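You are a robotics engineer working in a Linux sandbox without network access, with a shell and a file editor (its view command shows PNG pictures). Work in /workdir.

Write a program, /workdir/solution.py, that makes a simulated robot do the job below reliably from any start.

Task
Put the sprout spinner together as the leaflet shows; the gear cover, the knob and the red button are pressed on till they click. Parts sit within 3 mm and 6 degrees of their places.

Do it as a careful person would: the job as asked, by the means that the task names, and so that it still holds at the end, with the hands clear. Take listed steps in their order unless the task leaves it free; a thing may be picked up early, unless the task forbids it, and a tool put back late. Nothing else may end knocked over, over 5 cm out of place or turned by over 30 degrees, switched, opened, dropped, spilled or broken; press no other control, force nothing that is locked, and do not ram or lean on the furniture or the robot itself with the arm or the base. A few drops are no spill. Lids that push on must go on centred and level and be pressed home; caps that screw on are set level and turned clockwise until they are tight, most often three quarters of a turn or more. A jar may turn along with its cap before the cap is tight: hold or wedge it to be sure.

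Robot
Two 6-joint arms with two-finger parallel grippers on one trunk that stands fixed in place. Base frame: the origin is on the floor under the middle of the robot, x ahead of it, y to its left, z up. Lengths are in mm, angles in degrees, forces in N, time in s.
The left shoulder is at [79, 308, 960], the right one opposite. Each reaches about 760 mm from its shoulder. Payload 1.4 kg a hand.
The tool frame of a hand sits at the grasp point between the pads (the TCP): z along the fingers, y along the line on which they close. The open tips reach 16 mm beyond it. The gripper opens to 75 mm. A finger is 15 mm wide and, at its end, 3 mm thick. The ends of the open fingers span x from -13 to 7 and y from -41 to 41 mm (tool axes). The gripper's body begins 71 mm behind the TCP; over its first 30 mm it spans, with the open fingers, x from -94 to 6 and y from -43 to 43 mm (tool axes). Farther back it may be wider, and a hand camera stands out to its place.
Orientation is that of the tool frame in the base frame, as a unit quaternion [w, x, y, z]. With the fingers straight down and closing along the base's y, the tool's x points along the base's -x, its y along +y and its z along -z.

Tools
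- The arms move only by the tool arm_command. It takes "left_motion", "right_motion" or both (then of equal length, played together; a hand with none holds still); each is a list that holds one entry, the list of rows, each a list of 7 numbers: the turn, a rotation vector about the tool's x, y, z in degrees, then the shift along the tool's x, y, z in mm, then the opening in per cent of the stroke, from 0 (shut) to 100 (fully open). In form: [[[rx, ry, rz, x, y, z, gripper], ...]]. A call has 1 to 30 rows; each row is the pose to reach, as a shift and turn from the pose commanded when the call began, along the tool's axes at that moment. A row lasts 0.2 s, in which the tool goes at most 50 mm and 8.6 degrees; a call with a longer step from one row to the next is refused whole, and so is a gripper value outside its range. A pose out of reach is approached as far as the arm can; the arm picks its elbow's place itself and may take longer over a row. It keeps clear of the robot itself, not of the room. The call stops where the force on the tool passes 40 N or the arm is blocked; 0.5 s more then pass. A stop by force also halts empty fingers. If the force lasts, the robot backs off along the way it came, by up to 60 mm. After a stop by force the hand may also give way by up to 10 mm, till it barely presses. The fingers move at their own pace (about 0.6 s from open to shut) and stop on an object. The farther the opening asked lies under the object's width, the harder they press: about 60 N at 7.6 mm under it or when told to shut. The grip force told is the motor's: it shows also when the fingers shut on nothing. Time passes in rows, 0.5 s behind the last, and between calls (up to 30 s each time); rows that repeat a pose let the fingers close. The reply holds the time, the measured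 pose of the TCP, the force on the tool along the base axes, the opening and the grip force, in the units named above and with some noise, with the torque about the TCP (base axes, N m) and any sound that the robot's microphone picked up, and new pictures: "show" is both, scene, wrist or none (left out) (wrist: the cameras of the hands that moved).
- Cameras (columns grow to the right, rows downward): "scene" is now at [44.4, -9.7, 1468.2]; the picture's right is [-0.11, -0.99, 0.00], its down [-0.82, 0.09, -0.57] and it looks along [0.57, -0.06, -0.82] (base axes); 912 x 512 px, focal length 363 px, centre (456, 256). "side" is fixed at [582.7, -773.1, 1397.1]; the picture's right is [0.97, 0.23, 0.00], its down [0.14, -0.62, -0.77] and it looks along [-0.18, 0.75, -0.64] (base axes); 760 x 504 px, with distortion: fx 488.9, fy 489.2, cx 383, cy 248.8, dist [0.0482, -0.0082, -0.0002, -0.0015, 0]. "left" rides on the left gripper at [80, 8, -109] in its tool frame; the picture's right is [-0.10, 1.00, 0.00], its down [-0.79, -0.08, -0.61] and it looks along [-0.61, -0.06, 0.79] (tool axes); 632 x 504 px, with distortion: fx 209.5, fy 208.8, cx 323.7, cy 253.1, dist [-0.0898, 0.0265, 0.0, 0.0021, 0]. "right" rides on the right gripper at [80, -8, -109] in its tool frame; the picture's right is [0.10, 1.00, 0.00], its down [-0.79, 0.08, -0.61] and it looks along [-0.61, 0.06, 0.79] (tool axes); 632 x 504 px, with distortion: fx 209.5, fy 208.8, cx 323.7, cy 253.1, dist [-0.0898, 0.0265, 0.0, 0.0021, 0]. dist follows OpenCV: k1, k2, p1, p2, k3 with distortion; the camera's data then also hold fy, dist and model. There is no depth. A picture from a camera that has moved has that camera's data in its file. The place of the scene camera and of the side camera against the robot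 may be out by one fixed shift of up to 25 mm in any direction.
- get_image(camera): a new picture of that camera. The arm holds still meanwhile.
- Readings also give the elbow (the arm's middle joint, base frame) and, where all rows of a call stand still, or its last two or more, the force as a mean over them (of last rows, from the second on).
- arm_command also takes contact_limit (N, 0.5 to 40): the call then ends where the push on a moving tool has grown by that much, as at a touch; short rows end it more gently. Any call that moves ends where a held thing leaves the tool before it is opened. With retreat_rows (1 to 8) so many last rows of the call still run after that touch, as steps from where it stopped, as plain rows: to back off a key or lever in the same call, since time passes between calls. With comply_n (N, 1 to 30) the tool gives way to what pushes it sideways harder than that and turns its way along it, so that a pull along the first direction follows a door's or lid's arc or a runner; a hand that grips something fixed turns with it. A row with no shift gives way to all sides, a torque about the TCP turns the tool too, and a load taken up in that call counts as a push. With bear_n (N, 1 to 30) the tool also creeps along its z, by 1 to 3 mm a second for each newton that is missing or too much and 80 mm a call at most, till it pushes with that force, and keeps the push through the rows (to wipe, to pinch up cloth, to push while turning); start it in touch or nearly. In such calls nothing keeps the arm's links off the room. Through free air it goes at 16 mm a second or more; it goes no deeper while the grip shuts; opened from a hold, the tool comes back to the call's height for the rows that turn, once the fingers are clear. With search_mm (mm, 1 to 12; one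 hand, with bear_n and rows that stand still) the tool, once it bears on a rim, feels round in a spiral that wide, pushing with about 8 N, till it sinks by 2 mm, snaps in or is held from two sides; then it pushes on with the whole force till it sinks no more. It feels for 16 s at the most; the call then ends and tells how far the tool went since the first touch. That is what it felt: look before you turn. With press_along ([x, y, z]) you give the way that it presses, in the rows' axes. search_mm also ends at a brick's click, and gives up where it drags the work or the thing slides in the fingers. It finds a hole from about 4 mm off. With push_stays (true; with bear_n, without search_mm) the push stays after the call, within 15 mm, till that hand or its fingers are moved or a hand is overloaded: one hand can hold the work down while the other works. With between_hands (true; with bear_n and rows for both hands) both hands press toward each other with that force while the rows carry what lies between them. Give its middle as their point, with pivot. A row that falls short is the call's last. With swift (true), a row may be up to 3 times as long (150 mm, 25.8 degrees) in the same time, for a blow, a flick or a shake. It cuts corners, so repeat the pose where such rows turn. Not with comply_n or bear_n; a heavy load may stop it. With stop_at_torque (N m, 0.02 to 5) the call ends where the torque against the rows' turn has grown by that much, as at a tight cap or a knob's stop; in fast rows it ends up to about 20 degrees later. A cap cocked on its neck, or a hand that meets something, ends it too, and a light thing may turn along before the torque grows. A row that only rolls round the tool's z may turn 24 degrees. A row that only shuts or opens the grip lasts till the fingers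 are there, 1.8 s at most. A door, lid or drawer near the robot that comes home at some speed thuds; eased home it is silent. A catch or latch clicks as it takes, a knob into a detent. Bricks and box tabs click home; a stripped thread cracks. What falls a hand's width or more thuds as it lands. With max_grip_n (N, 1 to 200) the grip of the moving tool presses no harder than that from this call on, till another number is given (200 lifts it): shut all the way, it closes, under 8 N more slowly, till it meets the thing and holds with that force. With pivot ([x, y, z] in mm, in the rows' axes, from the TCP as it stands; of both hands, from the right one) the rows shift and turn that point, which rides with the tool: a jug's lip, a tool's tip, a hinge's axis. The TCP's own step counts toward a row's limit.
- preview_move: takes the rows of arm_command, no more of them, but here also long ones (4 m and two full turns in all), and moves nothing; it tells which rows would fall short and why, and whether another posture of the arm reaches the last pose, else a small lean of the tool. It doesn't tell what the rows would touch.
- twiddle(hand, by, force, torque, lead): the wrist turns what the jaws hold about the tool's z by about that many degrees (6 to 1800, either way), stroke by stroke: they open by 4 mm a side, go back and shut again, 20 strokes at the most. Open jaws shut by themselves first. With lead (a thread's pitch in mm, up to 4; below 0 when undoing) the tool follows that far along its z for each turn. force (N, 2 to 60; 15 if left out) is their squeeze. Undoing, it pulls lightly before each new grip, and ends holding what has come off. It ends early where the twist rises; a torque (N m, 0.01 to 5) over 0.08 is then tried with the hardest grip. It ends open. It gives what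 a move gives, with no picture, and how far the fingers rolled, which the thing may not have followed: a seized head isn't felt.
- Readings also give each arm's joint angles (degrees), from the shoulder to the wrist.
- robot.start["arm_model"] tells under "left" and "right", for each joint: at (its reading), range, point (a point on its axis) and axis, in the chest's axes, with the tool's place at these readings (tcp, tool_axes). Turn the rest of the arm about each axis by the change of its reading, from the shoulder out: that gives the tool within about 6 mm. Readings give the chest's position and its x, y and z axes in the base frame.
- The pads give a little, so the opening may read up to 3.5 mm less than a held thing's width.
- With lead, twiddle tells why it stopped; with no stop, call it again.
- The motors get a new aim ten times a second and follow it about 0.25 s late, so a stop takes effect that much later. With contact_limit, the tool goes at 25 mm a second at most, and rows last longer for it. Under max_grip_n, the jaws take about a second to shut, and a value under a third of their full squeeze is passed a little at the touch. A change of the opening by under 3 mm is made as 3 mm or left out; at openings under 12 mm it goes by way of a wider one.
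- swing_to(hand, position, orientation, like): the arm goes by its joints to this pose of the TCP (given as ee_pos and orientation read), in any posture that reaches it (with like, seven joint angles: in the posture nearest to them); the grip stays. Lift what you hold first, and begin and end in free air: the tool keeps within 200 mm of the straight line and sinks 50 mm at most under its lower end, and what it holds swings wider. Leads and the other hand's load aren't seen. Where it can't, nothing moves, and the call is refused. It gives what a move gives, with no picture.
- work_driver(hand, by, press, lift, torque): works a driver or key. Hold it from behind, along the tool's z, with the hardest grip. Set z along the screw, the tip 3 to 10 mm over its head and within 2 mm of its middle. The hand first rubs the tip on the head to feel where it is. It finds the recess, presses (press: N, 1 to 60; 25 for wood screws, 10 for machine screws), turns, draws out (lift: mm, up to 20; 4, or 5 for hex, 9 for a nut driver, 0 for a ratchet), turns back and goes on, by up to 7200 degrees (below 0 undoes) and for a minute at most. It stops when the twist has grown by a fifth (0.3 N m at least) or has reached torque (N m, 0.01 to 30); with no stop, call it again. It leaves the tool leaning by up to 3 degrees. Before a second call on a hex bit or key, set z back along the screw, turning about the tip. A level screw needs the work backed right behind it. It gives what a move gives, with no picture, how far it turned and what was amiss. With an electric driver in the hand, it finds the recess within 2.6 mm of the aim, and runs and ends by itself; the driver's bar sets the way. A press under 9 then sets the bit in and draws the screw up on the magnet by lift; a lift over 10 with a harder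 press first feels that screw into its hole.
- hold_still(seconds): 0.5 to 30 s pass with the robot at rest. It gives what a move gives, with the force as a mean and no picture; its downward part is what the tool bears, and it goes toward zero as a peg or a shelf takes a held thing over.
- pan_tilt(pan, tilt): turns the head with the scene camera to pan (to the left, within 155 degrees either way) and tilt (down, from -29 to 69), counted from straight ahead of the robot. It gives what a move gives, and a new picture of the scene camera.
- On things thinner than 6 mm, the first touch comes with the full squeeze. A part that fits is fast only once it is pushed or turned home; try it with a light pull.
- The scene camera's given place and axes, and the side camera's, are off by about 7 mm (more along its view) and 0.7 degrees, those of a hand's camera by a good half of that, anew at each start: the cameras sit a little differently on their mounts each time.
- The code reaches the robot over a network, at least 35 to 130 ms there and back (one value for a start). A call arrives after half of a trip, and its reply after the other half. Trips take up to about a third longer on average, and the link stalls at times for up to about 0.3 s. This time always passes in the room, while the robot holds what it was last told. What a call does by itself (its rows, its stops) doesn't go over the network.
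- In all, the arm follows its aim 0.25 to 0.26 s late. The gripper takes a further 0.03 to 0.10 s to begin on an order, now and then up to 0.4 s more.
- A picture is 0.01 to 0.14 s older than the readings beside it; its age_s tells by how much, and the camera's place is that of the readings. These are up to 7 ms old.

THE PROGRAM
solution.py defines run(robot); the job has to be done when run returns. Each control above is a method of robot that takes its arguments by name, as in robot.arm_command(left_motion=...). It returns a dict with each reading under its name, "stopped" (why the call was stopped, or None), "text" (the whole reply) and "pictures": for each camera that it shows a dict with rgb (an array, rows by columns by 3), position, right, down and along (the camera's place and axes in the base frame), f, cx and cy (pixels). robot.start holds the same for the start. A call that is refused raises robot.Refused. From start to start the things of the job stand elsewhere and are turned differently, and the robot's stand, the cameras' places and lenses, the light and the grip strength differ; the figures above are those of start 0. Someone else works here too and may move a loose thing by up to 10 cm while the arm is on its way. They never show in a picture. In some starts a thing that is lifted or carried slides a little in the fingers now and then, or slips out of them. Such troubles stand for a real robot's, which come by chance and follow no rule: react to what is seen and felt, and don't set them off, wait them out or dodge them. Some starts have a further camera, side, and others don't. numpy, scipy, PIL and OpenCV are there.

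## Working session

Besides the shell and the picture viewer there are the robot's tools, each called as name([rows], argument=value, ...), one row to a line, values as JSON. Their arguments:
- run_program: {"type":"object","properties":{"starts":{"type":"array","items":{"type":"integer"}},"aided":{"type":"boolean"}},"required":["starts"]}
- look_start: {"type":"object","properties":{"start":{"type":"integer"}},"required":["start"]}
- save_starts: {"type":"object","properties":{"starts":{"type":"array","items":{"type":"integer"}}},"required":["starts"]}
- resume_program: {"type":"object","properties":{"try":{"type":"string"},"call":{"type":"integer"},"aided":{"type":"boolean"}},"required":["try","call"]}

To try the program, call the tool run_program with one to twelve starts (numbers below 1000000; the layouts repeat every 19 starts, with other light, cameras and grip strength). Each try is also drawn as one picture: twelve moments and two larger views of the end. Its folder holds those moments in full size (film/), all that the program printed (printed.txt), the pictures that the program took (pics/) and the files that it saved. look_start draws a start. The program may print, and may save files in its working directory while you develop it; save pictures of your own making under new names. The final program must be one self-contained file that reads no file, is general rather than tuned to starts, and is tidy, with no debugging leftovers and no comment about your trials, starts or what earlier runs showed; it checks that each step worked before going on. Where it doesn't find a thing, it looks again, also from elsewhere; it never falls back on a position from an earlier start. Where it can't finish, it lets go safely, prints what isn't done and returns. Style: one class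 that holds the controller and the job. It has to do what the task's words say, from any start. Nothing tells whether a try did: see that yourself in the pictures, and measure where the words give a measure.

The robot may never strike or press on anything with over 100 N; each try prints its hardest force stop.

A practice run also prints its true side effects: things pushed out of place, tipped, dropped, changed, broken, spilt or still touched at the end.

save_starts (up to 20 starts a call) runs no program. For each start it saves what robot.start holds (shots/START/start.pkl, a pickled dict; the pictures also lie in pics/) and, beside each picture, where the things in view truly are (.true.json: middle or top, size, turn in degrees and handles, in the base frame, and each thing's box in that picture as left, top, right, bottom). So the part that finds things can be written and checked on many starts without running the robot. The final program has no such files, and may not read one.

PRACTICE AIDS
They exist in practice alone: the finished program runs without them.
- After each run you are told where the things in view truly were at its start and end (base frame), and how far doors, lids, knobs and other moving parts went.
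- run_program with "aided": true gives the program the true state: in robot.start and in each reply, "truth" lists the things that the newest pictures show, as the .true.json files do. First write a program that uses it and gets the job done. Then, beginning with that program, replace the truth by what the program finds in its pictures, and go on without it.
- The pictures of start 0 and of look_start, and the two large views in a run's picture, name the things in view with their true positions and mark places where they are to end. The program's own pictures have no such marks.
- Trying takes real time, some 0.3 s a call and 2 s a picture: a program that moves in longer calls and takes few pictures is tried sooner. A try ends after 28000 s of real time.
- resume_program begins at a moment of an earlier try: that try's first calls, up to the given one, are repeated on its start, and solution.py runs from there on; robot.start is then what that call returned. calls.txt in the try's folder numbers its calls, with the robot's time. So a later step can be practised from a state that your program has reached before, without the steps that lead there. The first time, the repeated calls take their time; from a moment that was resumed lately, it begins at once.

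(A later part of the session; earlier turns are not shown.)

```bash
cd /workdir; cat src/a_geometry.py src/b_parts.py
```

```text
"""Puts the sprout spinner together in the order of its leaflet."""
from itertools import product
from types import SimpleNamespace as Record

import cv2
import numpy as np
from scipy.ndimage import grey_erosion
from scipy.optimize import minimize
from scipy.spatial import ConvexHull
from scipy.spatial.transform import Rotation
from scipy.special import expit

cv2.setNumThreads(1)

# ---------------------------------------------------------------- poses (4 x 4, mm)

UP = np.array([0.0, 0.0, 1.0])
DEG = np.pi / 180
FAR = 28.0


def rot(vector):
    return cv2.Rodrigues(np.asarray(vector, float))[0]


def rotvec(R):
    return Rotation.from_matrix(R[:3, :3]).as_rotvec()


def rz(degrees):
    return rot([0, 0, degrees * DEG])


def pose(R=np.eye(3), p=(0, 0, 0)):
    T = np.eye(4)
    T[:3, :3], T[:3, 3] = R[:3, :3], p
    return T


def shift(x=0.0, y=0.0, z=0.0):
    return pose(p=(x, y, z))


def inv(T):
    return pose(T[:3, :3].T, -T[:3, :3].T @ T[:3, 3])


def apply(T, points):
    return np.asarray(points, float) @ T[:3, :3].T + T[:3, 3]


def nudge(T, d):
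    """T shifted by d[:3] and turned about its own origin by d[3:], both in the outer axes."""
    return pose(rot(d[3:]) @ T[:3, :3], T[:3, 3] + d[:3])


def gap(A, B):
    """The nudge that takes B to A."""
    return np.r_[A[:3, 3] - B[:3, 3], rotvec(A[:3, :3] @ B[:3, :3].T)]


def carry(lever):
    """Turns the nudge of a body into that of a point at this lever."""
    return np.block([[np.eye(3), -skew(lever)], [np.zeros((3, 3)), np.eye(3)]])


def twice(T):
    return np.kron(np.eye(2), T[:3, :3])


def doubt(across, along, tilt, spin):
    """The covariance of a nudge, from its spread across and along z in mm, and off and about z in degrees."""
    return np.diag([across, across, along, tilt * DEG, tilt * DEG, spin * DEG]) ** 2


def norm(v):
    return np.linalg.norm(v, axis=-1)


def unit(v):
    v = np.asarray(v, float)
    return v / (norm(v)[..., None] + 1e-12)


def skew(v):
    return np.array([[0, -v[2], v[1]], [v[2], 0, -v[0]], [-v[1], v[0], 0]])


def square_up(M):
    u, _, v = np.linalg.svd(M)
    return u @ v


def wrap(degrees, period=360.0):
    return (degrees + period / 2) % period - period / 2


def heading(v):
    return np.arctan2(v[1], v[0]) / DEG


def angle(a, b):
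    return np.arccos(np.clip(unit(a) @ unit(b), -1, 1)) / DEG


def turn_onto(a, b):
    """The shortest rotation that takes direction a to direction b."""
    return rot(unit(np.cross(a, b) + 1e-9) * angle(a, b) * DEG)


# ---------------------------------------------------------------- solids and their edges


def lathe(profile, at=(0, 0), cut=False):
    """A counter-clockwise (radius, height) outline turned about an upright axis."""
    return Record(kind="lathe", outline=list(profile), at=np.array([*at, 0.0]), cut=cut)


def rod(r, z0, z1, at=(0, 0), bevel=0.0, cut=False):
    top = [(r, z1 - bevel), (r - bevel, z1)] if bevel else [(r, z1)]
    return lathe([(0, z0), (r, z0), *top, (0, z1)], at, cut)


def prism(outline, z0, z1, cut=False):
    return Record(kind="prism", outline=list(outline), z0=z0, z1=z1, cut=cut)


def box(x0, x1, y0, y1, z0, z1, cut=False):
    return prism([(x0, y0), (x1, y0), (x1, y1), (x0, y1)], z0, z1, cut)


def cube(side, z0, z1, cut=False):
    return box(-side / 2, side / 2, -side / 2, side / 2, z0, z1, cut)


def cog(teeth, root, tip, root_width, tip_width, z0, z1, phase=0.0):
    tooth = np.array([(root, -root_width / 2), (tip, -tip_width / 2), (tip, tip_width / 2), (root, root_width / 2)])
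    return prism([tuple(p) for k in range(teeth) for p in tooth @ rz(phase + 360 * k / teeth)[:2, :2].T], z0, z1)


def hull(points):
    return Record(kind="hull", points=np.array(points, float), planes=ConvexHull(points).equations, cut=False)


def sides(outline):
    return zip(outline, outline[1:] + outline[:1])


def in_outline(outline, x, y):
    inside = np.zeros(np.broadcast(x, y).shape, bool)
    for (a, b), (c, d) in sides(outline):
        if b != d:
            inside ^= ((b > y) != (d > y)) & (x < a + (y - b) * (c - a) / (d - b))
    return inside


def in_solids(solids, x, y, z):
    inside = np.zeros(np.broadcast(x, y, z).shape, bool)
    for s in solids:
        if s.kind == "lathe":
            here = in_outline(s.outline, np.hypot(x - s.at[0], y - s.at[1]) + 1e-6, z)
        elif s.kind == "prism":
            here = in_outline(s.outline, x, y) & ((z >= s.z0) & (z <= s.z1))
        else:
            here = np.ones_like(inside)
            for a, b, c, d in s.planes:
                here &= a * x + b * y + c * z + d <= 0
        inside = inside & ~here if s.cut else inside | here
    return inside


def edge_points(solids, step):
    """Points and tangents along all edges, wider apart on large ones, and the cones that show an outline."""
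    def count(length, size):
        return max(1, int(length / (step * (1 + size / 90))))

    P, T, cones = [np.zeros((0, 3))], [np.zeros((0, 3))], []
    for s in solids:
        if s.kind == "lathe":
            for (r, z), (r1, z1) in sides(s.outline):
                if r > 0:
                    n = count(2 * np.pi * r, 2 * r)
                    t = (np.arange(n) + 0.5) * 2 * np.pi / n
                    P.append(s.at + np.c_[r * np.cos(t), r * np.sin(t), np.full(n, z)])
                    T.append(np.c_[-np.sin(t), np.cos(t), 0 * t])
                if r + r1 > 0 and z1 > z and not s.cut:
                    cones.append((s.at, r, z, r1, z1, count(z1 - z, z1 - z)))
        elif s.kind == "prism":
            for p, q in sides(s.outline):
                for u, v in np.array([[(*p, s.z0), (*q, s.z0)], [(*p, s.z1), (*q, s.z1)], [(*p, s.z0), (*p, s.z1)]]):
                    n = count(norm(v - u), norm(v - u))
                    P.append(u + np.outer((np.arange(n) + 0.5) / n, v - u))
                    T.append(np.tile(unit(v - u), (n, 1)))
    return np.vstack(P), np.vstack(T), cones


def make_grid(solids, cell, border):
    corners = np.vstack([edge_points(solids, 1.0)[0]] + [s.points for s in solids if s.kind == "hull"])
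    low = corners.min(0) - border
    steps = [np.arange(a, b + cell, cell, dtype=np.float32) for a, b in zip(low, corners.max(0) + border)]
    return Record(grid=in_solids(solids, *np.ix_(*steps)), low=low, high=np.array([s[-1] for s in steps]), cell=cell)


def make_field(solids, cell):
    """The distance from a body, for each cell near it."""
    field = make_grid(solids, cell, FAR + cell / 2)
    squares, steps = np.where(field.grid, np.float32(0), np.float32(1e4)), np.arange(-int(FAR / cell), int(FAR / cell) + 1)
    for shape in ((-1, 1, 1), (1, -1, 1), (1, 1, -1)):
        squares = grey_erosion(squares, structure=-steps.reshape(shape) ** 2, mode="nearest")
    field.grid = np.minimum(cell * (np.sqrt(squares) - 0.5), 2 * FAR).astype(np.float16)
    return field


def make_shape(solids, colour, cell, marks=None):
    """A body as filled cells, with the sharp edges of all or the marked solids and the faces that meet at each."""
    P, T, cones = edge_points(marks or solids, 1.3)
    across = unit(np.cross(T, [0.31, 0.53, 0.79]))
    t = (np.arange(36) + 0.3) * np.pi / 18
    ring = across[:, None] * np.cos(t)[:, None] + np.cross(T, across)[:, None] * np.sin(t)[:, None]
    filled = in_solids(solids, *np.moveaxis(P[:, None] + 0.25 * ring, -1, 0))
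    share = filled.mean(1)
    keep = (share > 0.05) & (share < 0.9) & (abs(share - 0.5) > 0.04)
    N = -unit((ring * filled[..., None]).sum(1))
    return Record(P=P[keep], T=T[keep], N=N[keep], bend=np.pi * (0.5 - share[keep]), cones=cones,
                  colour=np.array(colour, float), **vars(make_grid(solids, cell, 2 * cell)))


def contours(shape, eye):
    """Sharp edges and outlines of round faces as seen from eye: points, tangents, outward normals, bends."""
    P, T, N, bend = [shape.P], [shape.T], [shape.N], [shape.bend]
    for at, r0, z0, r1, z1, n in shape.cones:
        e, slope, f = eye - at, (r1 - r0) / (z1 - z0), (np.arange(n) + 0.5) / n
        cosine = (r0 + slope * (e[2] - z0)) / max(np.hypot(*e[:2]), 1e-6)
        for side in (-1, 1):
            t = np.arctan2(e[1], e[0]) + side * np.arccos(np.clip(cosine, -1, 1))
            out = np.array([np.cos(t), np.sin(t), 0])
            P.append(at + np.outer(r0 + f * (r1 - r0), out) + np.outer(z0 + f * (z1 - z0), UP))
            T.append(np.tile(unit(out * slope + UP), (n, 1)))
            N.append(np.tile(unit(out - slope * UP) * (1 if abs(cosine) < 1 else -1), (n, 1)))
            bend.append(np.full(n, 0.3))
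    return np.vstack(P), np.vstack(T), np.vstack(N), np.concatenate(bend)


def value_at(shape, X):
    i = np.clip(np.rint((X - shape.low) / shape.cell).astype(np.int32), 0, np.array(shape.grid.shape) - 1)
    return shape.grid[i[..., 0], i[..., 1], i[..., 2]]


def first_hit(shape, A, B):
    """The share of each way from A to B at which it enters the shape; inf where it doesn't."""
    D = np.where(abs(B - A) < 1e-9, 1e-9, B - A)
    a, b = (shape.low - A) / D, (shape.high - A) / D
    t0, t1 = np.maximum(np.minimum(a, b).max(1), 0), np.minimum(np.maximum(a, b).min(1), 1)
    near, hit = t1 > t0, np.full(len(A), np.inf)
    if near.any():
        n = int(np.clip(((t1 - t0) * norm(D))[near].max() / (2.5 * shape.cell), 4, 90))
        t = t0[near, None] + (t1 - t0)[near, None] * np.linspace(0, 1, n) ** 1.3
        hit[near] = np.where(value_at(shape, A[near, None] + t[..., None] * D[near, None]), t, np.inf).min(1)
    return hit


# ---------------------------------------------------------------- the parts (origin: the middle of the foot)

WHITE, TABLE, WOOD, BLACK = (185, 185, 183), (170, 170, 165), (155, 118, 78), (30, 30, 30)
COLOURS = {"white": WHITE, "green": (85, 135, 25), "yellow": (170, 122, 15), "red": (160, 16, 14), "grey": (60, 62, 68)}
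BOARD = np.array([150.0, 400.0, 16.0])
RING = lathe([(5.6, 0), (13.8, 0), (13.8, 15.6), (5.6, 15.6)], at=(-85, -130))
PAD = np.array([0.5, 0, 10])
HOLD = [("tool", float, (4, 4)), ("width", float), ("opening", float), ("cost", float)]
SMALL_PITCH, LARGE_PITCH = 360 / 10, 360 / 22


def grips(face, width, gaps, spins, across=(1, 0, 0), x=0.0, cost=0.0, spare=14.0):
    """Tool poses that pinch a part from every side along an upright line, the tips a gap short of the face's far end."""
    y = unit(across)
    line, found = unit(UP - y * y[2]), []
    for side, pitch, short in product((-1, 1), range(0, 360, 10), gaps):
        z = rot(y * pitch * DEG) @ -line
        R, from_above = np.c_[np.cross(side * y, z), side * y, z], z @ line < 1e-6
        lowest = 6 * abs(z @ line) + 6.5 * abs(R[:, 0] @ line)
        pad = x * np.eye(3)[0] + line * (face[0] + short + lowest if from_above else face[1] - short - lowest)
        found += [(pose(rz(spin)) @ pose(R, pad - R @ PAD), width, min(width + spare, 75.0), cost + 0.25 * (short - gaps[0]))
                  for spin in spins]
    return found


def make_part(solids, tint, cell, holds, spot, keys=(), clear=(), symmetry=None):
    """spot: radius, height and length of its patch of colour; keys: (solids, turns) that tell how it is turned."""
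    shape = make_shape(solids, COLOURS[tint], cell)
    cloud = edge_points([*solids, *clear], 2.5)[0]
    filled = np.argwhere(shape.grid)
    centre = (shape.low + shape.high) / 2
    return Record(shape=shape, tint=tint, holds=np.array(holds, HOLD), spot=spot, symmetry=symmetry, centre=centre, cloud=cloud,
                  radius=norm(cloud - centre).max(), hull=cloud[ConvexHull(cloud).vertices],
                  inner=shape.low + cell * filled[np.random.RandomState(0).randint(len(filled), size=200)],
                  field=make_field([*solids, *clear], 1.5 if cell > 0.55 else 1.0),
                  keys=[(make_shape(solids, COLOURS[tint], cell, marks), spins) for marks, spins in keys])


def make_parts():
    half, whole = range(0, 180, 15), range(0, 360, 15)
    lugs = [solid for s in (-1, 1) for solid in (box(s * 74.4, s * 97, -12, 12, 72.6, 76),
                                                 rod(2.9, 76, 87, (s * 86.6, 0), bevel=1))]
    ears = [solid for s in (-1, 1) for solid in (box(s * 73, s * 86.4, -7.3, 7.3, 0, 4.5), rod(9.9, 0, 4.5, (s * 86.4, 0)),
                                                 rod(3.3, 0, 4.5, (s * 86.4, 0), cut=True))]
    posts = [rod(3.6, 4, 14, (31.8, 0)), rod(3.5, 4, 11.2, (-47.3, 0)),
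             *[box(-12.2, 43.5, s * 29.2, s * 32.3, 4, 8.9) for s in (-1, 1)]]
    socket = cube(8.9, 9.2, 19, cut=True)
    small_teeth, small_shaft = cog(10, 7.7, 11.7, 3.6, 1.7, 14.5, 21), cube(8, 0, 14.5)
    large_teeth, large_shaft = cog(22, 19.7, 23.9, 2.8, 1.5, 0, 7.6, LARGE_PITCH / 2), cube(10, 19.6, 30)
    cover_hole = rod(7.9, 13, 15, (10.3, 0), cut=True)
    return {
        "bowl": make_part(
            [rod(64, 0, 3.7), rod(13.9, 3.7, 7.2), rod(4.9, 7.2, 18.5, bevel=1.5), *lugs], "white", 0.8,
            grips((52, 76), 3, (2, 9), whole, across=(1, 0, -0.145), x=62.5, spare=20), (62, 3),
            keys=[(lugs, range(-90, 90, 4))], clear=[lathe([(61, 3), (64, 0), (75, 76), (72, 76)])], symmetry=180),
        "basket": make_part(
            [lathe([(5, 0), (48.7, 0), (61.5, 49.2), (63.2, 49.2), (63.2, 54), (59, 54), (46.7, 4.3), (9.2, 4.3),
                    (9.2, 13.7), (5, 13.7)])], "green", 0.8,
            grips((4.3, 13.7), 18.4, (2.2, 3.5), half), (62, 35, 26)),
        "plate": make_part(
            [lathe([(0, 0), (58.6, 0), (58.6, 5.4), (63, 5.4), (63, 9.2), (11, 9.2), (11, 19), (0, 19)]), socket],
            "grey", 0.6, grips((9.2, 19), 22, (2.2, 3.5), half), (60, 8),
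            keys=[([socket], range(-45, 45, 5))], symmetry=90),
        "lid": make_part(
            [lathe([(7, 0), (75, 0), (75, 15), (72, 15), (72, 4), (7, 4)]), *ears, *posts], "white", 0.5,
            grips((4, 15), 3, (2.2,), whole, x=73.5, spare=16), (73, 8),
            keys=[(ears + posts, range(-180, 180, 4))], symmetry=360),
        "small gear": make_part(
            [small_teeth, small_shaft], "yellow", 0.25,
            grips((14.5, 21), 22.8, (1.8,), range(18, 180, 36)), (11, 16),
            keys=[([small_teeth], range(-18, 18, 4)), ([small_shaft], SMALL_PITCH * np.arange(-2, 3))], symmetry=180),
        "large gear": make_part(
            [large_teeth, rod(6.9, 7.6, 19.6), large_shaft, rod(4, 0, 11, cut=True)], "yellow", 0.3,
            grips((7.6, 19.6), 14, (2.2, 4), half), (22, 8),
            keys=[([large_teeth], range(-8, 8, 2)), ([large_shaft], LARGE_PITCH * np.arange(-5, 6))], symmetry=180),
        "gear cover": make_part(
            [box(-40, 40, -29, 29, 0, 15), box(-38, 38, -27, 27, 0, 13, cut=True), cover_hole], "green", 0.4,
            grips((0, 15), 58, (7,), (90,), spare=17), (30, 12, 22),
            keys=[([cover_hole], (0, 180))], symmetry=360),
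        "crank": make_part(
            [rod(12, 0, 11.7), box(0, 44, -6.7, 6.7, 5.9, 11.7), rod(9.9, 5.9, 11.7, (43.9, 0)),
             rod(3.8, 11.7, 23, (43.9, 0)), cube(10.6, 0, 11.7, cut=True)], "grey", 0.3,
            grips((0, 11.7), 24, (2.2, 4), range(45, 136, 15))
            + grips((0, 11.7), 13.4, (2.2, 4), (0,), across=(0, 1, 0), x=22, cost=1), (10, 9, 44), symmetry=360),
        "knob": make_part(
            [lathe([(4, 0), (8.5, 0), (11.5, 21), (7.7, 26), (0, 26), (0, 12), (4, 12)])], "green", 0.3,
            grips((6, 26), 23, (4, 8), half), (11, 14)),
        "button": make_part(
            [lathe([(3.7, 0), (9.8, 0), (9.8, 12.2), (8.8, 15), (0, 15), (0, 9), (3.7, 9)])], "red", 0.3,
            grips((0, 15), 19.6, (3.5, 6), half), (9, 8)),
    }


def seat(on, at, entry, click=False):
    """Where a part belongs on another, and how far above that it first meets it."""
    return Record(on=on, T=shift(*at), entry=entry, click=click)


SEATS = {
    "basket": seat("bowl", (0, 0, 7.2), 11.3),
    "plate": seat("bowl", (0, 0, 55.8), 5.4),
    "lid": seat("bowl", (0, 0, 76), 11),
    "small gear": seat("lid", (0, 0, -10.5), 14.5),
    "large gear": seat("lid", (31.8, 0, 4), 10),
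    "gear cover": seat("lid", (21.5, 0, 4), 17, click=True),
    "crank": seat("large gear", (0, 0, 19.6), 10.4),
    "knob": seat("crank", (43.9, 0, 11.7), 11.3, click=True),
    "button": seat("lid", (-47.3, 0, 4), 7.2, click=True),
}


# ---------------------------------------------------------------- the hand (tool frame)

FINGER = [(16, -6, 3), (8, -11, 4), (0, -18, 5), (-14, -30, 7.6), (-37, -50, 17), (-60, -70, 28)]


def finger_shape(side):
    """A finger as it hides things, from its rows of height, front edge and thickness."""
    rows = [[(x, side * y, z + 1.5) for x in (front - 1.5, 8.5) for y in (-0.8, thick + 1.5)] for z, front, thick in FINGER]
    return Record(corners=np.vstack(rows), **vars(make_shape([hull(a + b) for a, b in zip(rows, rows[1:])], BLACK, 0.8)))


def hand_cloud(opening):
    """Points on the hand and wrist, each with the room that it needs."""
    heights, fronts, thicks = np.array(FINGER[::-1], float).T
    points = []
    for z in (16, 13.5, 11, 8, 5, 1.5, -2, -6, -10, -15, -20, -26, -32, -39, -46, -53, -60):
        front, thick, room = np.interp(z, heights, fronts), np.interp(z, heights, thicks), np.clip((4 - z) / 16, 0, 4)
        points += [(x, side * (opening / 2 + y), z, room)
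                   for x in np.linspace(front, 7, 5) for y in (0.3, thick) for side in (-1, 1)]
    points += [(x, y, z, 7) for x in np.linspace(-94, 6, 7) for y in np.linspace(-43, 43, 6) for z in (-68, -100)]
    points += [(-44 + 42 * np.cos(t), 42 * np.sin(t), z, 10) for t in np.arange(10) * np.pi / 5 for z in (-130, -165, -200)]
    points += [(x, 0, -124, 14) for x in (10, 28, 46, 64)] + [(88, y, -120, 25) for y in (-8, 8)]
    return np.array(points)


def finger_edges(opening):
    """The fingers' outline as the hand's own camera sees it against a wall, each line with the finger on its right."""
    tip, knee, root = (6.1, 2.86, 13.46), (6.3, 7.59, -13.76), (6.6, 19.2, -42)
    rear, front, far = (5, 0.3, 14), (-7.7, -0.05, 11.5), (-50.25, 2.44, -36.9)
    P, tangent = [], []
    for a, b, n in ((knee, tip, 16), (root, knee, 16), (front, far, 16), (rear, front, 3), (tip, rear, 2)):
        for side in (-1, 1):
            u, v = (np.add([a, b], (0, opening / 2, 0)) * (1, side, 1))[::-side]
            P.append(u + np.outer(np.linspace(0.12, 0.88, n), v - u))
            tangent += [unit(v - u)] * n
    return Record(P=np.vstack(P), tangent=np.array(tangent), filters=np.full((len(tangent), 3), -0.2),
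                  trust=np.full(len(tangent), 2.0))
```

```bash
cd /workdir; cat src/c_vision.py
```

```text
# ---------------------------------------------------------------- pictures

DARK = 25.0
COLOUR_METRIC = np.linalg.inv(0.3 ** 2 + 0.12 ** 2 * np.eye(3))
EDGE_NOISE = 0.7


def make_view(picture):
    axes = np.array([picture["right"], picture["down"], picture["along"]], float).T
    return Record(image=cv2.GaussianBlur(picture["rgb"].astype(np.float32), (0, 0), 0.6),
                  focal=np.array([picture["f"], picture.get("fy", picture["f"])]),
                  centre=np.array([picture["cx"], picture["cy"]]),
                  dist=np.array(picture.get("dist", np.zeros(5)), float),
                  told=pose(square_up(axes), picture["position"]))


def project(view, X):
    """Pixels of points in the camera's frame."""
    x, y = np.moveaxis(X[..., :2] / np.maximum(X[..., 2:], 1), -1, 0)
    k1, k2, p1, p2, k3 = view.dist
    r = np.minimum(x * x + y * y, 8)
    g = 1 + r * (k1 + r * (k2 + r * k3))
    bent = [x * g + 2 * p1 * x * y + p2 * (r + 2 * x * x), y * g + p1 * (r + 2 * y * y) + 2 * p2 * x * y]
    return np.stack(bent, -1) * view.focal + view.centre


def rays(view, pixels):
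    pixels = np.asarray(pixels, float)
    X = np.concatenate([(pixels - view.centre) / view.focal, np.ones(pixels.shape[:-1] + (1,))], -1)
    for _ in range(12):
        X[..., :2] += 0.8 * (pixels - project(view, X)) / view.focal
    return unit(X)


def sample(image, pixels):
    pixels = np.asarray(pixels, np.float32)
    return cv2.remap(image, pixels[..., 0], pixels[..., 1], cv2.INTER_LINEAR, borderMode=cv2.BORDER_REPLICATE)


def in_picture(view, X, margin=6):
    u, (rows, columns) = project(view, X), view.image.shape[:2]
    return (X[..., 2] > 15) & (u > margin).all(-1) & (u < (columns - margin, rows - margin)).all(-1)


def expected_edges(view, shape, T, others, up, limit=420):
    """The edges of a shape at T that the camera sees, and the step in colour that each should show.

    others holds (shape, pose) of what may stand before or behind it; all is in the camera's frame.
    """
    eye = inv(T)[:3, 3]
    P, tangent, N, bend = contours(shape, eye)
    chosen = np.nonzero(in_picture(view, apply(T, P)))[0]
    chosen = chosen[::1 + len(chosen) // (3 * limit)]
    start = P[chosen] + N[chosen] * 1.6 * shape.cell
    chosen = chosen[np.isinf(first_hit(shape, start, np.broadcast_to(eye, start.shape)))]
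    whole = len(chosen)
    for other, at in others:
        X = apply(inv(at) @ T, P[chosen] + N[chosen] * 0.8 + unit(eye - P[chosen]) * 2.0)
        chosen = chosen[np.isinf(first_hit(other, X, np.broadcast_to(inv(at)[:3, 3], X.shape)))]
    shown = len(chosen) / max(whole, 1)
    chosen = chosen[np.linspace(0, len(chosen) - 1, min(len(chosen), limit)).astype(int)]
    P, tangent, N, bend = P[chosen], tangent[chosen], N[chosen], bend[chosen, None]
    sight = unit(P - eye)
    right = np.cross(sight, tangent)
    clear = norm(right) > 0.35
    right = unit(right)
    across = np.cross(N, tangent)
    start = P + (N * 0.7 + right * np.sign((right * N).sum(1))[:, None]) * 1.6 * shape.cell
    depth, behind = np.full(len(P), 1.0), np.tile(TABLE, (len(P), 1)).astype(float)
    for other, at in [(shape, T), *others]:
        to = inv(at) @ T
        hit = first_hit(other, apply(to, start), apply(to, start + 300 * sight))
        behind[hit < depth] = other.colour * (0.75 if other is shape else 0.9)
        depth = np.minimum(depth, hit)
    colours = [behind.copy(), behind.copy()]
    for side in (-1, 1):
        normal = N * np.cos(bend) + side * across * np.sin(bend)
        spread = side * across * np.cos(bend) - N * np.sin(bend)
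        lit = shape.colour * (0.55 + 0.45 * np.clip(normal @ (T[:3, :3].T @ up), -0.3, 1))[:, None]
        facing, on_right = (normal * sight).sum(1) < -0.03, (spread * right).sum(1) > 0
        colours[1][facing & on_right] = lit[facing & on_right]
        colours[0][facing & ~on_right] = lit[facing & ~on_right]
    step = np.log(colours[1] + DARK) - np.log(colours[0] + DARK)
    filters = step @ COLOUR_METRIC
    contrast = (filters * step).sum(1)
    good = clear & (contrast > 0.12)
    return Record(P=P[good], tangent=tangent[good], filters=(filters / (contrast[:, None] + 1e-9))[good],
                  trust=np.minimum(np.sqrt(contrast[good]) / 1.5, 1), shown=shown)


def edge_slopes(view, edges, T):
    """Pixels and normals of the edges, and how far a nudge of T moves each along its normal."""
    X = apply(T, edges.P)
    u = project(view, X)
    t = unit(project(view, X + 0.2 * edges.tangent @ T[:3, :3].T) - u)
    n = np.c_[-t[:, 1], t[:, 0]]
    G = np.stack([((project(view, X + 0.01 * e) - u) * n).sum(1) / 0.01 for e in np.eye(3)], 1)
    return u, n, np.c_[G, np.cross(X - T[:3, 3], G)]


def edge_response(view, edges, u, n, reach):
    """For each edge and each half pixel across it: the step found there, as a share of the expected one."""
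    offsets = np.arange(-reach - 1, reach + 1.01, 0.5)
    line = u[:, None] + offsets[:, None] * n[:, None]
    along = np.c_[n[:, 1], -n[:, 0]][:, None]
    colour = sum(sample(view.image, line + a * along) for a in (-0.7, 0.7)) / 2 + DARK
    if reach > 3:
        level = (np.log(colour) * edges.filters[:, None]).sum(2)
    else:
        level = (colour * (edges.filters / colour.mean(1))[:, None]).sum(2)
    return 1.6 * (level[:, 4:] - level[:, :-4])


def fit_edges(view, edges, T, prior, covariance, search=True):
    """The pose near the prior at which the edges lie on the picture's, with what the picture tells of it."""
    stiffness = np.linalg.inv(covariance)
    if search:
        spread, dice = np.linalg.cholesky(covariance), np.random.RandomState(0)
        for scale in (1.0, 0.55, 0.3, 0.15):
            u, n, J = edge_slopes(view, edges, T)
            pixels = scale * np.median(norm(J @ spread))
            if pixels < 0.45:
                break
            few, reach = slice(None, None, 1 + len(u) // 220), int(np.clip(3.5 * pixels, 4, 24))
            found = np.clip(edge_response(view, edges, u, n, reach)[few], 0, 0.7) * edges.trust[few, None]
            found = cv2.GaussianBlur(found.astype(np.float32), (0, 1), 0.3 + 0.5 * pixels)
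            tries = np.vstack([np.zeros(6), dice.randn(900, 6) @ spread.T * scale * 1.2])
            at = np.clip(np.rint((tries @ J[few].T + reach) * 2), 0, 4 * reach).astype(int)
            off = tries + gap(T, prior)
            score = found[np.arange(len(found)), at].mean(1) - 0.0015 * ((off @ stiffness) * off).sum(1)
            T = nudge(T, tries[score.argmax()])
    for width in (1.5, 1.0, 0.7, 0.7):
        u, n, J = edge_slopes(view, edges, T)
        found, offsets = edge_response(view, edges, u, n, 3), np.arange(-2.5, 2.6, 0.5)
        a, b, c = found[:, :-2], found[:, 1:-1], found[:, 2:]
        merit = np.where((b > a) & (b >= c) & (b > 0.08), np.minimum(b, 1) * np.exp(-(offsets / width) ** 2 / 4), 0)
        best = (np.arange(len(u)), merit.argmax(1))
        miss = (offsets + 0.25 * (a - c) / np.minimum(a - 2 * b + c, -1e-6))[best]
        strength = np.where(merit[best] > 0, np.clip(b[best] / 0.4 - 0.2, 0, 1), 0)
        step = np.zeros(6)
        for _ in range(3):
            left = miss - J @ step
            weight = edges.trust * strength / (1 + (left / (0.6 * width)) ** 2) ** 2
            told = J.T @ (J * weight[:, None]) / EDGE_NOISE ** 2
            pull = J.T @ (weight * miss) / EDGE_NOISE ** 2
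            step = np.linalg.solve(told + stiffness, pull - stiffness @ gap(T, prior))
        T = nudge(T, step)
    agree = edges.trust * strength * np.exp(-(miss - J @ step) ** 2 / 1.0)
    return Record(T=T, told=told, pull=pull - told @ step, quality=agree.sum() / edges.trust.sum())


def edge_support(view, edges, T, blur):
    """How much of the expected steps the picture shows within about blur pixels of the edges."""
    u, n, _ = edge_slopes(view, edges, T)
    found = np.clip(edge_response(view, edges, u, n, 4), 0, 0.7)
    near = np.exp(-0.5 * (np.arange(-4, 4.1, 0.5) / blur) ** 2)
    return (found @ near / near.sum() * edges.trust).sum(), edges.trust.sum()


def white_level(image):
    """The colour that walls and the table have in this camera."""
    pixels = image[::6, ::6].reshape(-1, 3) + 4
    bright, warm = pixels.mean(1), pixels[:, 0] / pixels[:, 2]
    chosen = (bright > np.percentile(bright, 55)) & (pixels.max(1) < 258)
    return np.median(pixels[chosen & (warm <= np.percentile(warm[chosen], 60))], 0)


def tint_masks(image, white):
    level = np.log(image / white.astype(np.float32) + 0.06)
    a, b, bright = level[..., 0] - level[..., 1], level[..., 1] - level[..., 2], (image / white).mean(2)
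    plain = (abs(a + 0.03) < 0.12) & (abs(b) < 0.18)
    dark = plain & (bright > 0.07) & (bright < 0.55)
    grey = dark & (cv2.dilate(tidy(dark & (a + b < -0.06), 2), np.ones((7, 7), np.uint8)) > 0)
    return {"green": (a < -0.04) & (b > 0.3), "yellow": (a > 0.05) & (a < 0.7) & (b > 0.62), "red": a > 0.8,
            "grey": grey, "white": plain & ~grey & (bright > 0.42), "shade": plain & ~grey & (bright <= 0.42),
            "wood": (a > 0.09) & (b > a) & (b > 0.2) & (b < 0.62)}


def tidy(mask, size):
    """A mask without its specks."""
    return cv2.morphologyEx(mask.astype(np.uint8), cv2.MORPH_OPEN, np.ones((size, size), np.uint8))


def fit_board(view, T, covariance):
    """A rough pose of the board: all wood lies within its outline, and little of the white table."""
    _, labels, stats, _ = cv2.connectedComponentsWithStats(tidy(view.tints["wood"], 3))
    wood, spread = (labels > 0) & (stats[:, 4] > 0.3 * stats[1:, 4].max(initial=0))[labels], np.linalg.cholesky(covariance)
    blurred = cv2.GaussianBlur(wood.astype(np.float32), (0, 0), 7)
    chance = (0.03 + 4 * blurred * (1 - blurred)).ravel().astype(float)
    row, column = np.divmod(np.random.RandomState(0).choice(wood.size, 2500, p=chance / chance.sum()), wood.shape[1])
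    sights, worth = rays(view, np.c_[column, row]), (wood - 0.6 * view.tints["white"] - 0.2 * view.tints["shade"])[row, column]

    def misfit(x, blur):
        at, out = nudge(T, spread @ x), np.inf
        eye, ray = inv(at)[:3, 3], sights @ at[:3, :3]
        for level in (0, -BOARD[2]):
            far = (eye[2] - level) / np.maximum(-ray[:, 2:], 0.02)
            slope = np.hypot(1, ray[:, :2] / np.maximum(-ray[:, 2:], 0.02))
            out = np.minimum(out, ((abs(eye + far * ray)[:, :2] - BOARD[:2]) / (far * slope)).max(1) * view.focal[0])
        return x @ x - abs(worth) @ np.log(0.2 + expit(-np.sign(worth) * out / blur))

    x = np.zeros(6)
    for blur in (24, 12, 6, 3, 1.5):
        x = minimize(misfit, x, args=(blur,), options={"maxiter": 25, "eps": 1e-4}).x
    return nudge(T, spread @ x)


def patch_scores(view, mask, board, radius, height, length=0):
    """Places on the table, and how well a round or oblong patch of the mask shows at each."""
    x, y = np.meshgrid(np.arange(-260.0, 300, 2), np.arange(-640.0, 640, 2))
    places = np.stack([x, y, 0 * x], -1)
    pixels = project(view, apply(board, places + height * UP))
    top, motley = (sample(m.astype(np.float32), pixels) for m in (mask, tidy(~np.any(list(view.tints.values()), 0), 2)))
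    u, v = 2 * np.mgrid[-50:51, -50:51]
    scores = []
    for t in np.arange(0, 180, 22.5 if length else 180) * DEG:
        r = np.hypot(np.maximum(abs(u * np.cos(t) + v * np.sin(t)) - length / 2, 0), v * np.cos(t) - u * np.sin(t))
        disc, around = r < radius, (r > radius + 7) & (r < radius + 22)
        scores.append(cv2.filter2D(top, -1, (disc / disc.sum() - 0.8 * around / around.sum()).astype(np.float32)))
    score = np.max(scores, 0) - cv2.GaussianBlur(motley, (0, 0), 10)
    return places, np.where((x > -BOARD[0] - 25) & (x < BOARD[0] + 20) & (abs(y) < 570), score, -1)


def outline_planes(view, mask, centre, radius):
    """Normals of planes through the camera that touch the patch of the mask nearest to centre, or None."""
    size = view.focal[0] * radius / norm(centre)
    joined = cv2.morphologyEx(mask.astype(np.uint8), cv2.MORPH_CLOSE, np.ones((3, 3), np.uint8))
    _, labels, stats, middles = cv2.connectedComponentsWithStats(cv2.morphologyEx(joined, cv2.MORPH_OPEN, np.ones((2, 2), np.uint8)))
    off = norm(middles - project(view, centre)) / (size + 25)
    merit = np.where(off < 1.5, np.minimum(stats[:, 4] / size ** 2, 1) * np.exp(-off ** 2), 0)[1:]
    if not len(merit) or merit.max() < 0.08:
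        return None
    corners = cv2.convexHull(np.argwhere(labels == 1 + merit.argmax())[:, ::-1].astype(np.float32))[:, 0]
    sights = rays(view, corners - 0.5 + 0.3 * unit(corners - corners.mean(0)))
    axis = unit(sights.mean(0))
    t = np.arange(24) * np.pi / 12
    out = np.c_[np.cos(t), np.sin(t), 0 * t] @ turn_onto(UP, axis).T
    return unit(out - np.outer(((sights / (sights @ axis)[:, None]) @ out.T).max(0), axis))


def fit_outlines(part, normals, offsets):
    """Poses at which the part touches these planes (normal . x = offset), each with its misfit in mm."""
    corners = part.hull[::1 + len(part.hull) // 160]

    def misfit(R):
        reach = offsets - np.concatenate([(normals @ some @ corners.T).max(2) for some in np.array_split(R, 1 + len(R) // 200)])
        weight = np.ones_like(reach)
        for _ in range(3):
            A = normals.T * weight[:, None]
            p = np.linalg.solve(A @ normals + 1e-6 * np.eye(3), A @ reach[..., None])[..., 0]
            weight = 1 / (1 + (reach - p @ normals.T) ** 2)
        return -np.log(weight).mean(1), p

    n = np.arange(150)
    height, about = 1 - 2 * n / 149, n * 2.39996
    ups = np.c_[np.sqrt(1 - height ** 2) * np.cos(about), np.sqrt(1 - height ** 2) * np.sin(about), height]
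    spins = range(0, 360, 15) if part.symmetry == 360 else [0]
    R = np.array([turn_onto(UP, up) for up in ups])[:, None] @ np.array([rz(spin) for spin in spins])
    R, dice, found = R.reshape(-1, 3, 3), np.random.RandomState(0), []
    cost = misfit(R)[0]
    for k in range(6):
        best = R[cost.argmin() if k else cost[:len(spins)].argmin()]
        like = (R * best).sum((1, 2)) > 2.5 if part.symmetry == 360 else R[:, :, 2] @ best[:, 2] > 0.75
        cost[like] = np.inf
        for scale in (7, 4, 2, 1):
            tries = Rotation.from_rotvec(np.vstack([np.zeros(3), dice.randn(40, 3)]) * scale * DEG).as_matrix() @ best
            value, p = misfit(tries)
            best, entry = tries[value.argmin()], (np.sqrt(value.min()), pose(tries[value.argmin()], p[value.argmin()]))
        found.append(entry)
    return sorted(found, key=lambda entry: entry[0])
```

```bash
cd /workdir; cat src/d_arm.py src/e_belief.py src/f_motion.py
```

```text
# ---------------------------------------------------------------- arms (joint angles in radians)

AXES = (2, 1, 1, 1, 0, 2)


def turns(axis, angles):
    """Poses turned about the x, y or z axis by each of the angles."""
    T = np.tile(np.eye(4), np.shape(angles) + (1, 1))
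    i, j = (axis + 1) % 3, (axis + 2) % 3
    T[..., i, i] = T[..., j, j] = np.cos(angles)
    T[..., j, i], T[..., i, j] = np.sin(angles), -np.sin(angles)
    return T


def make_arm(model, chest):
    """Link lengths and joint limits, with the angles counted from the arm stretched upward."""
    at, limits, points, axes = (np.delete(np.array(model[k], float), 2, 0) for k in ("at", "range", "point", "axis"))
    points += chest
    tool = pose(square_up(np.array(model["tool_axes"]).T), np.add(model["tcp"], chest))
    wrist = points[4] + axes[4] * ((points[5] - points[4]) @ axes[4])
    lengths = norm(np.diff([*points[1:4], wrist], axis=0))
    links = [shift(*points[0, :2], points[1, 2]), shift(norm((points[1] - points[0])[:2])),
             *[shift(z=length) for length in lengths], np.eye(4), shift(*-apply(inv(tool), wrist))]
    arm = Record(links=links, lengths=lengths)
    q = solve_arm(arm, tool)
    sense = np.sign((joint_axes(arm, q)[0] * axes).sum(1))
    arm.low, arm.high = np.sort(q[:, None] + sense[:, None] * (limits - at[:, None]) * DEG).T + [[3 * DEG], [-3 * DEG]]
    arm.low[2] = 27 * DEG
    return arm


def arm_frames(arm, q):
    frames = [np.eye(4)]
    for k, axis in enumerate(AXES):
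        frames.append(frames[-1] @ arm.links[k] @ turns(axis, q[..., k]))
    return frames[1:] + [frames[-1] @ arm.links[6]]


def joint_axes(arm, q):
    """The joints' axes, and the nudge of the tool for a turn of each joint."""
    frames = arm_frames(arm, q)
    axes = np.array([T[:3, axis] for T, axis in zip(frames, AXES)])
    levers = frames[-1][:3, 3] - np.array(frames[:6])[:, :3, 3]
    return axes, np.c_[np.cross(axes, levers), axes].T


def solve_arm(arm, T):
    """Joint angles for tool poses; out of reach, the elbow comes out straight."""
    upper, fore, link = arm.lengths
    x, y, z = np.moveaxis((T @ inv(arm.links[6]))[..., :3, 3] - arm.links[0][:3, 3], -1, 0)
    swing = np.arctan2(y, x)
    R = turns(2, -swing) @ T
    pitch = np.arctan2(R[..., 0, 2], R[..., 2, 2]) % (2 * np.pi)
    out, up = np.hypot(x, y) - arm.links[1][0, 3] - link * np.sin(pitch), z - link * np.cos(pitch)
    elbow = np.arccos(np.clip((out ** 2 + up ** 2 - upper ** 2 - fore ** 2) / (2 * upper * fore), -1, 1))
    shoulder = np.arctan2(out, up) - np.arctan2(fore * np.sin(elbow), upper + fore * np.cos(elbow))
    return np.stack([swing, shoulder, elbow, pitch - shoulder - elbow, -np.arcsin(np.clip(R[..., 1, 2], -1, 1)),
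                     np.arctan2(R[..., 1, 0], R[..., 1, 1])], -1)


def slack(arm, q):
    """Degrees left to the nearest joint limit."""
    return np.minimum(q - arm.low, arm.high - q).min(-1) / DEG


def tool_poses(arm, q):
    return arm_frames(arm, np.asarray(q))[-1]


def aimed(p, yaw, pitch):
    """The tool at p with the fingers pitched from straight down toward the heading yaw."""
    return pose(rz(yaw) @ rot([0, (180 - pitch) * DEG, 0]), p)


def raised(T, height):
    T = np.array(T)
    T[..., 2, 3] += height
    return T


def paced(arm, path, pace):
    """A path of joint angles in rows of at most pace mm, eased at both ends."""
    T = tool_poses(arm, path)
    turned = np.arccos(np.clip(((T[1:, :3, :3] * T[:-1, :3, :3]).sum((1, 2)) - 1) / 2, -1, 1)) / DEG
    effort = np.r_[0, np.cumsum(np.maximum(norm(np.diff(T[:, :3, 3], axis=0)) / pace, turned / min(7, pace / 2)) + 1e-9)]
    rows = int(effort[-1]) + 3
    speed = np.minimum(np.minimum(np.arange(rows), np.arange(rows)[::-1]) / 3 + 1 / 3, 1)
    return np.stack([np.interp(np.cumsum(speed) / speed.sum() * effort[-1], effort, joint) for joint in np.transpose(path)], 1)


# ---------------------------------------------------------------- the job

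SIDES = {"left": 1, "right": -1}
STIFFNESS = np.array([80.0, 80, 80, 10, 10, 10]) * 1000
PLAY = 0.1 * DEG
VIEWS = ("last view", "older view", "oldest view")


class Mishap(Exception):
    """A step did not work out; the job goes on with a fresh look."""


class Assembler:
    """Keeps track of arms, cameras and parts in one Kalman filter, and builds the spinner with it."""

    def __init__(self, robot):
        self.robot, self.reply, self.parts = robot, robot.start, make_parts()
        self.board = make_shape([box(-BOARD[0], BOARD[0], -BOARD[1], BOARD[1], -BOARD[2], 0)], WOOD, 2.0)
        self.ring, self.ring_field = make_shape([RING], WOOD, 0.5), make_field([RING], 1.5)
        self.fingers = {sign: finger_shape(sign) for sign in (-1, 1)}
        self.palm = make_shape([box(-95, 10, -45, 45, -200, -60)], BLACK, 2.5)
        self.nodes, self.known, self.placed, self.white, self.views, self.arms = {}, set(), [], {}, [], {}
        self.P = np.zeros((6 * 23, 6 * 23))
        for side in SIDES:
            arm = self.arms[side] = make_arm(robot.start["arm_model"][side], robot.start["chest position"])
            arm.q = arm.aim = solve_arm(arm, self.told_pose(side))
            arm.lag, arm.held, arm.opening = np.zeros(6), None, 75.0
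            arm.width = robot.start[side + "_gripper_width"]
            self.add(side + " base", None, np.eye(4), np.zeros((6, 6)))
            lever = carry(-arm.links[0][:3, 3])
            self.loosen(side + " base", lever @ np.diag([9, 4, 3, 0.3 * DEG, 0.7 * DEG, 0.3 * DEG]) ** 2 @ lever.T)
            self.add(side + " offsets", None, np.zeros(6), np.diag([0.8, 0.8, 0.8, 3, 3, 3]) ** 2 * DEG ** 2)
            self.add(side + " play", None, np.zeros(6), PLAY ** 2 * np.eye(6))
            mount = inv(self.told_pose(side)) @ make_view(robot.start["pictures"][side]).told
            self.add(side + " camera", side, mount, twice(mount) @ doubt(2.5, 7, 0.45, 0.45) @ twice(mount).T)
        self.add("scene camera", None, make_view(robot.start["pictures"]["scene"]).told, doubt(16, 16, 0.8, 0.8))

    # ------------------------------------------------------------ the filter: a tree of frames with their errors

    def add(self, name, parent, value, covariance):
        """Starts a frame (or six joint angles) anew, with an error of its own."""
        slot = self.nodes[name].slot if name in self.nodes else slice(6 * len(self.nodes), 6 * len(self.nodes) + 6)
        self.nodes[name] = Record(slot=slot, parent=parent, value=value)
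        self.P[slot] = self.P[:, slot] = 0
        self.P[slot, slot] = covariance

    def loosen(self, name, covariance):
        slot = self.nodes[name].slot
        self.P[slot, slot] += covariance

    def locate(self, name):
        """A frame's pose in the room, and how it depends on all errors."""
        if name is None:
            return np.eye(4), np.zeros((6, len(self.P)))
        if name in self.arms:
            q = self.arms[name].q + self.joint_errors(name)
            parent, local, own = name + " base", tool_poses(self.arms[name], q), joint_axes(self.arms[name], q)[1]
            slots = [self.nodes[name + " offsets"].slot, self.nodes[name + " play"].slot]
        else:
            node = self.nodes[name]
            parent, local, own, slots = node.parent, node.value, np.eye(6), [node.slot]
        above, J = self.locate(parent)
        J = carry(above[:3, :3] @ local[:3, 3]) @ J
        for slot in slots:
            J[:, slot] += twice(above) @ own
        return above @ local, J

    def relative(self, name, frame):
        (A, Ja), (B, Jb) = self.locate(name), self.locate(frame)
        return inv(B) @ A, twice(B).T @ (Ja - carry(A[:3, 3] - B[:3, 3]) @ Jb)

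    def at(self, name, frame=None):
        return self.relative(name, frame)[0]

    def attach(self, name, parent, like=None):
        """Makes a frame ride on another one from now on, where it (or the frame like) is."""
        T, J = self.relative(like or name, parent)
        if name not in self.nodes:
            self.add(name, parent, T, 0)
        change = np.eye(len(self.P))
        change[self.nodes[name].slot] = J
        self.P = change @ self.P @ change.T
        self.nodes[name] = Record(slot=self.nodes[name].slot, parent=parent, value=T)

    def absorb(self, name, frame, T, told, pull=0.0):
        """Takes in that one frame lies at T in another, given the information matrix and what still pulls at T."""
        start, step = dict(self.nodes), np.zeros(len(self.P))
        for _ in range(3):
            now, J = self.relative(name, frame)
            gain = self.P @ J.T @ np.linalg.inv(np.eye(6) + told @ J @ self.P @ J.T)
            step = gain @ (told @ (gap(T, now) + J @ step) + pull)
            for key, node in start.items():
                value = node.value + step[node.slot] if node.value.ndim == 1 else nudge(node.value, step[node.slot])
                self.nodes[key] = Record(slot=node.slot, parent=node.parent, value=value)
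        P = self.P - gain @ told @ J @ self.P
        self.P = (P + P.T) / 2

    def assume(self, name, frame, T, covariance):
        self.absorb(name, frame, T, np.linalg.inv(covariance))

    def joint_errors(self, side):
        return self.nodes[side + " offsets"].value + self.nodes[side + " play"].value

    def joints(self, side, T):
        """The readings at which the tool truly is at T."""
        return solve_arm(self.arms[side], inv(self.nodes[side + " base"].value) @ T) - self.joint_errors(side)

    def tools(self, side, q):
        return self.nodes[side + " base"].value @ tool_poses(self.arms[side], q + self.joint_errors(side))

    # ------------------------------------------------------------ moving

    def told_pose(self, side):
        w, x, y, z = self.reply[side + "_orientation"]
        return pose(Rotation.from_quat([x, y, z, w]).as_matrix(), self.reply[side + "_ee_pos"])

    def read(self, reply):
        self.reply = reply
        for side, arm in self.arms.items():
            q, play = solve_arm(arm, self.told_pose(side)), self.nodes[side + " play"]
            kept = np.exp(-np.maximum(abs(q - arm.q) / DEG - 0.1, 0) / 20)
            self.P[play.slot] *= kept[:, None]
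            self.P[:, play.slot] *= kept
            self.loosen(side + " play", np.diag(1 - kept ** 2) * PLAY ** 2)
            self.loosen(side + " offsets", np.diag(1 - kept ** 2) * (PLAY / 3) ** 2)
            play.value = play.value * kept
            arm.q, arm.width, arm.force = q, reply[side + "_gripper_width"], np.array(reply[side + "_wrist_force"])

    def play(self, side, aims, **options):
        """Sends rows of aims for the joints; a stop is a mishap."""
        arm, self.sounds = self.arms[side], ""
        for first in range(0, len(aims), 30):
            some = aims[first:first + 30]
            rows = [[*rotvec(T) / DEG, *T[:3, 3], arm.opening / 0.75]
                    for T in inv(tool_poses(arm, arm.aim)) @ tool_poses(arm, some)]
            last = options if first + 30 >= len(aims) else {}
            self.read(self.robot.arm_command(**{side + "_motion": [np.round(rows, 4).tolist()]}, **last))
            arm.aim, self.sounds = some[-1], self.sounds + self.reply["text"]
            if self.reply["stopped"] or "out of reach" in self.reply["text"]:
                arm.aim = arm.q
                raise Mishap(f"the {side} arm was stopped: {self.reply['stopped'] or 'out of reach'}")

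    def line(self, side, start, goal):
        """Joint readings along the straight way between two tool poses."""
        way = gap(goal, start)
        return self.joints(side, np.array([nudge(start, way * share) for share in np.linspace(0, 1, 12)]))

    def within_limits(self, side, q):
        arm = self.arms[side]
        return np.clip(q, arm.low - 1.5 * DEG, arm.high + 1.5 * DEG)

    def glide(self, side, way, pace, **options):
        """Shifts the aim straight along a short way, so that joints that need not move stay as they are."""
        arm, start = self.arms[side], self.tools(side, self.arms[side].aim - self.arms[side].lag)
        path = self.within_limits(side, self.line(side, start, nudge(start, np.r_[way, 0, 0, 0])) + arm.lag)
        rows = paced(arm, path, pace)
        self.play(side, np.vstack([rows, rows[-1]]), **options)

    def grip(self, side, opening, **options):
        arm = self.arms[side]
        arm.opening = opening
        self.play(side, np.array([arm.aim] * 4), **options)

    def route(self, side, goal):
        """Legs of joint readings that lead up, over whatever stands in the way, and down to the goal."""
        arm, best = self.arms[side], None
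        start = self.tools(side, arm.aim - arm.lag)
        for height in min(start[2, 3], goal[2, 3]) + np.arange(0, 300, 15):
            up, down = (self.within_limits(side, self.line(side, T, raised(T, max(height - T[2, 3], 0)))) for T in (start, goal))
            over = np.linspace(up[-1], down[-1], 30)
            room = self.room(side, self.tools(side, over), max(arm.width, arm.opening)).min()
            if best is None or room > best[0] + 1:
                best = room, [leg for leg in (up, over, down[::-1]) if abs(leg[-1] - leg[0]).max() > 1e-4]
            if room > 13:
                break
        if best[0] < 3:
            raise Mishap(f"no free way for the {side} hand")
        return best[1]

    def travel(self, side, goal, **options):
        arm = self.arms[side]
        rows = [arm.aim[None]]
        for leg in self.route(side, goal):
            upright = norm(np.diff(tool_poses(arm, leg[[0, -1]])[:, :2, 3], axis=0)) < 3
            rows.append(paced(arm, self.within_limits(side, leg + arm.lag), 15 if upright else 25 if arm.held else 35))
        self.play(side, np.vstack([*rows, rows[-1][-1], rows[-1][-1]]), **options)
        if abs(arm.aim - arm.q).max() > 2.5 * DEG:
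            arm.aim = arm.q + np.clip(arm.aim - arm.q, -1.5 * DEG, 1.5 * DEG)

    def park(self, side, **options):
        goal = aimed((400, 370 * SIDES[side], 1120), 10 * SIDES[side], 62)
        if options or norm(gap(goal, self.at(side))[:3]) > 40:
            self.travel(side, goal, **options)

    def miss(self, side, goal, point):
        """How far a point that rides with the tool is beside its goal, with a share for the tool's turn."""
        now = self.at(side)
        return max(norm((apply(goal, point) - apply(now, point))[:2]), norm(gap(goal, now)[3:]) / DEG / 2.5)

    def settle(self, side, goal, point, tolerance):
        """Brings the tool exactly to the goal: the sticky joints always come from the same side, and their lag is learnt."""
        arm, target = self.arms[side], self.joints(side, goal)
        away = self.joints(side, raised(goal, 8)) - target
        away += np.array([0.6, 0, np.copysign(0.6, away[2]), 0, 1.0, 1.5]) * DEG
        shares = np.array([0.5, 1, 1, 0.7, 0.4, 0.2, 0.08, 0, 0])[:, None]
        for attempt in range(6):
            aim = target + arm.lag
            aims = aim + shares * away
            aims[0] = (arm.aim + aims[1]) / 2
            self.play(side, self.within_limits(side, aims))
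            arm.lag = np.clip(arm.lag + (target - arm.q) * (0.6 if attempt else 0.9), -4 * DEG, 4 * DEG)
            if self.miss(side, goal, point) < tolerance * (1 + attempt / 5):
                break
        arm.lag = arm.aim - arm.q

    def push(self, side, force):
        """Presses straight down on what the hand already touches, and eases off again."""
        arm, rest = self.arms[side], self.arms[side].aim
        extra = joint_axes(arm, arm.q)[1].T @ np.r_[-force * UP, 0, 0, 0] / STIFFNESS
        self.play(side, rest + np.r_[np.linspace(0.1, 1, 10), 1, 1][:, None] * extra)
        heard, pressed = self.sounds, arm.force
        self.play(side, rest + np.r_[np.linspace(0.8, 0, 5), 0][:, None] * extra)
        return heard + self.sounds, pressed
```

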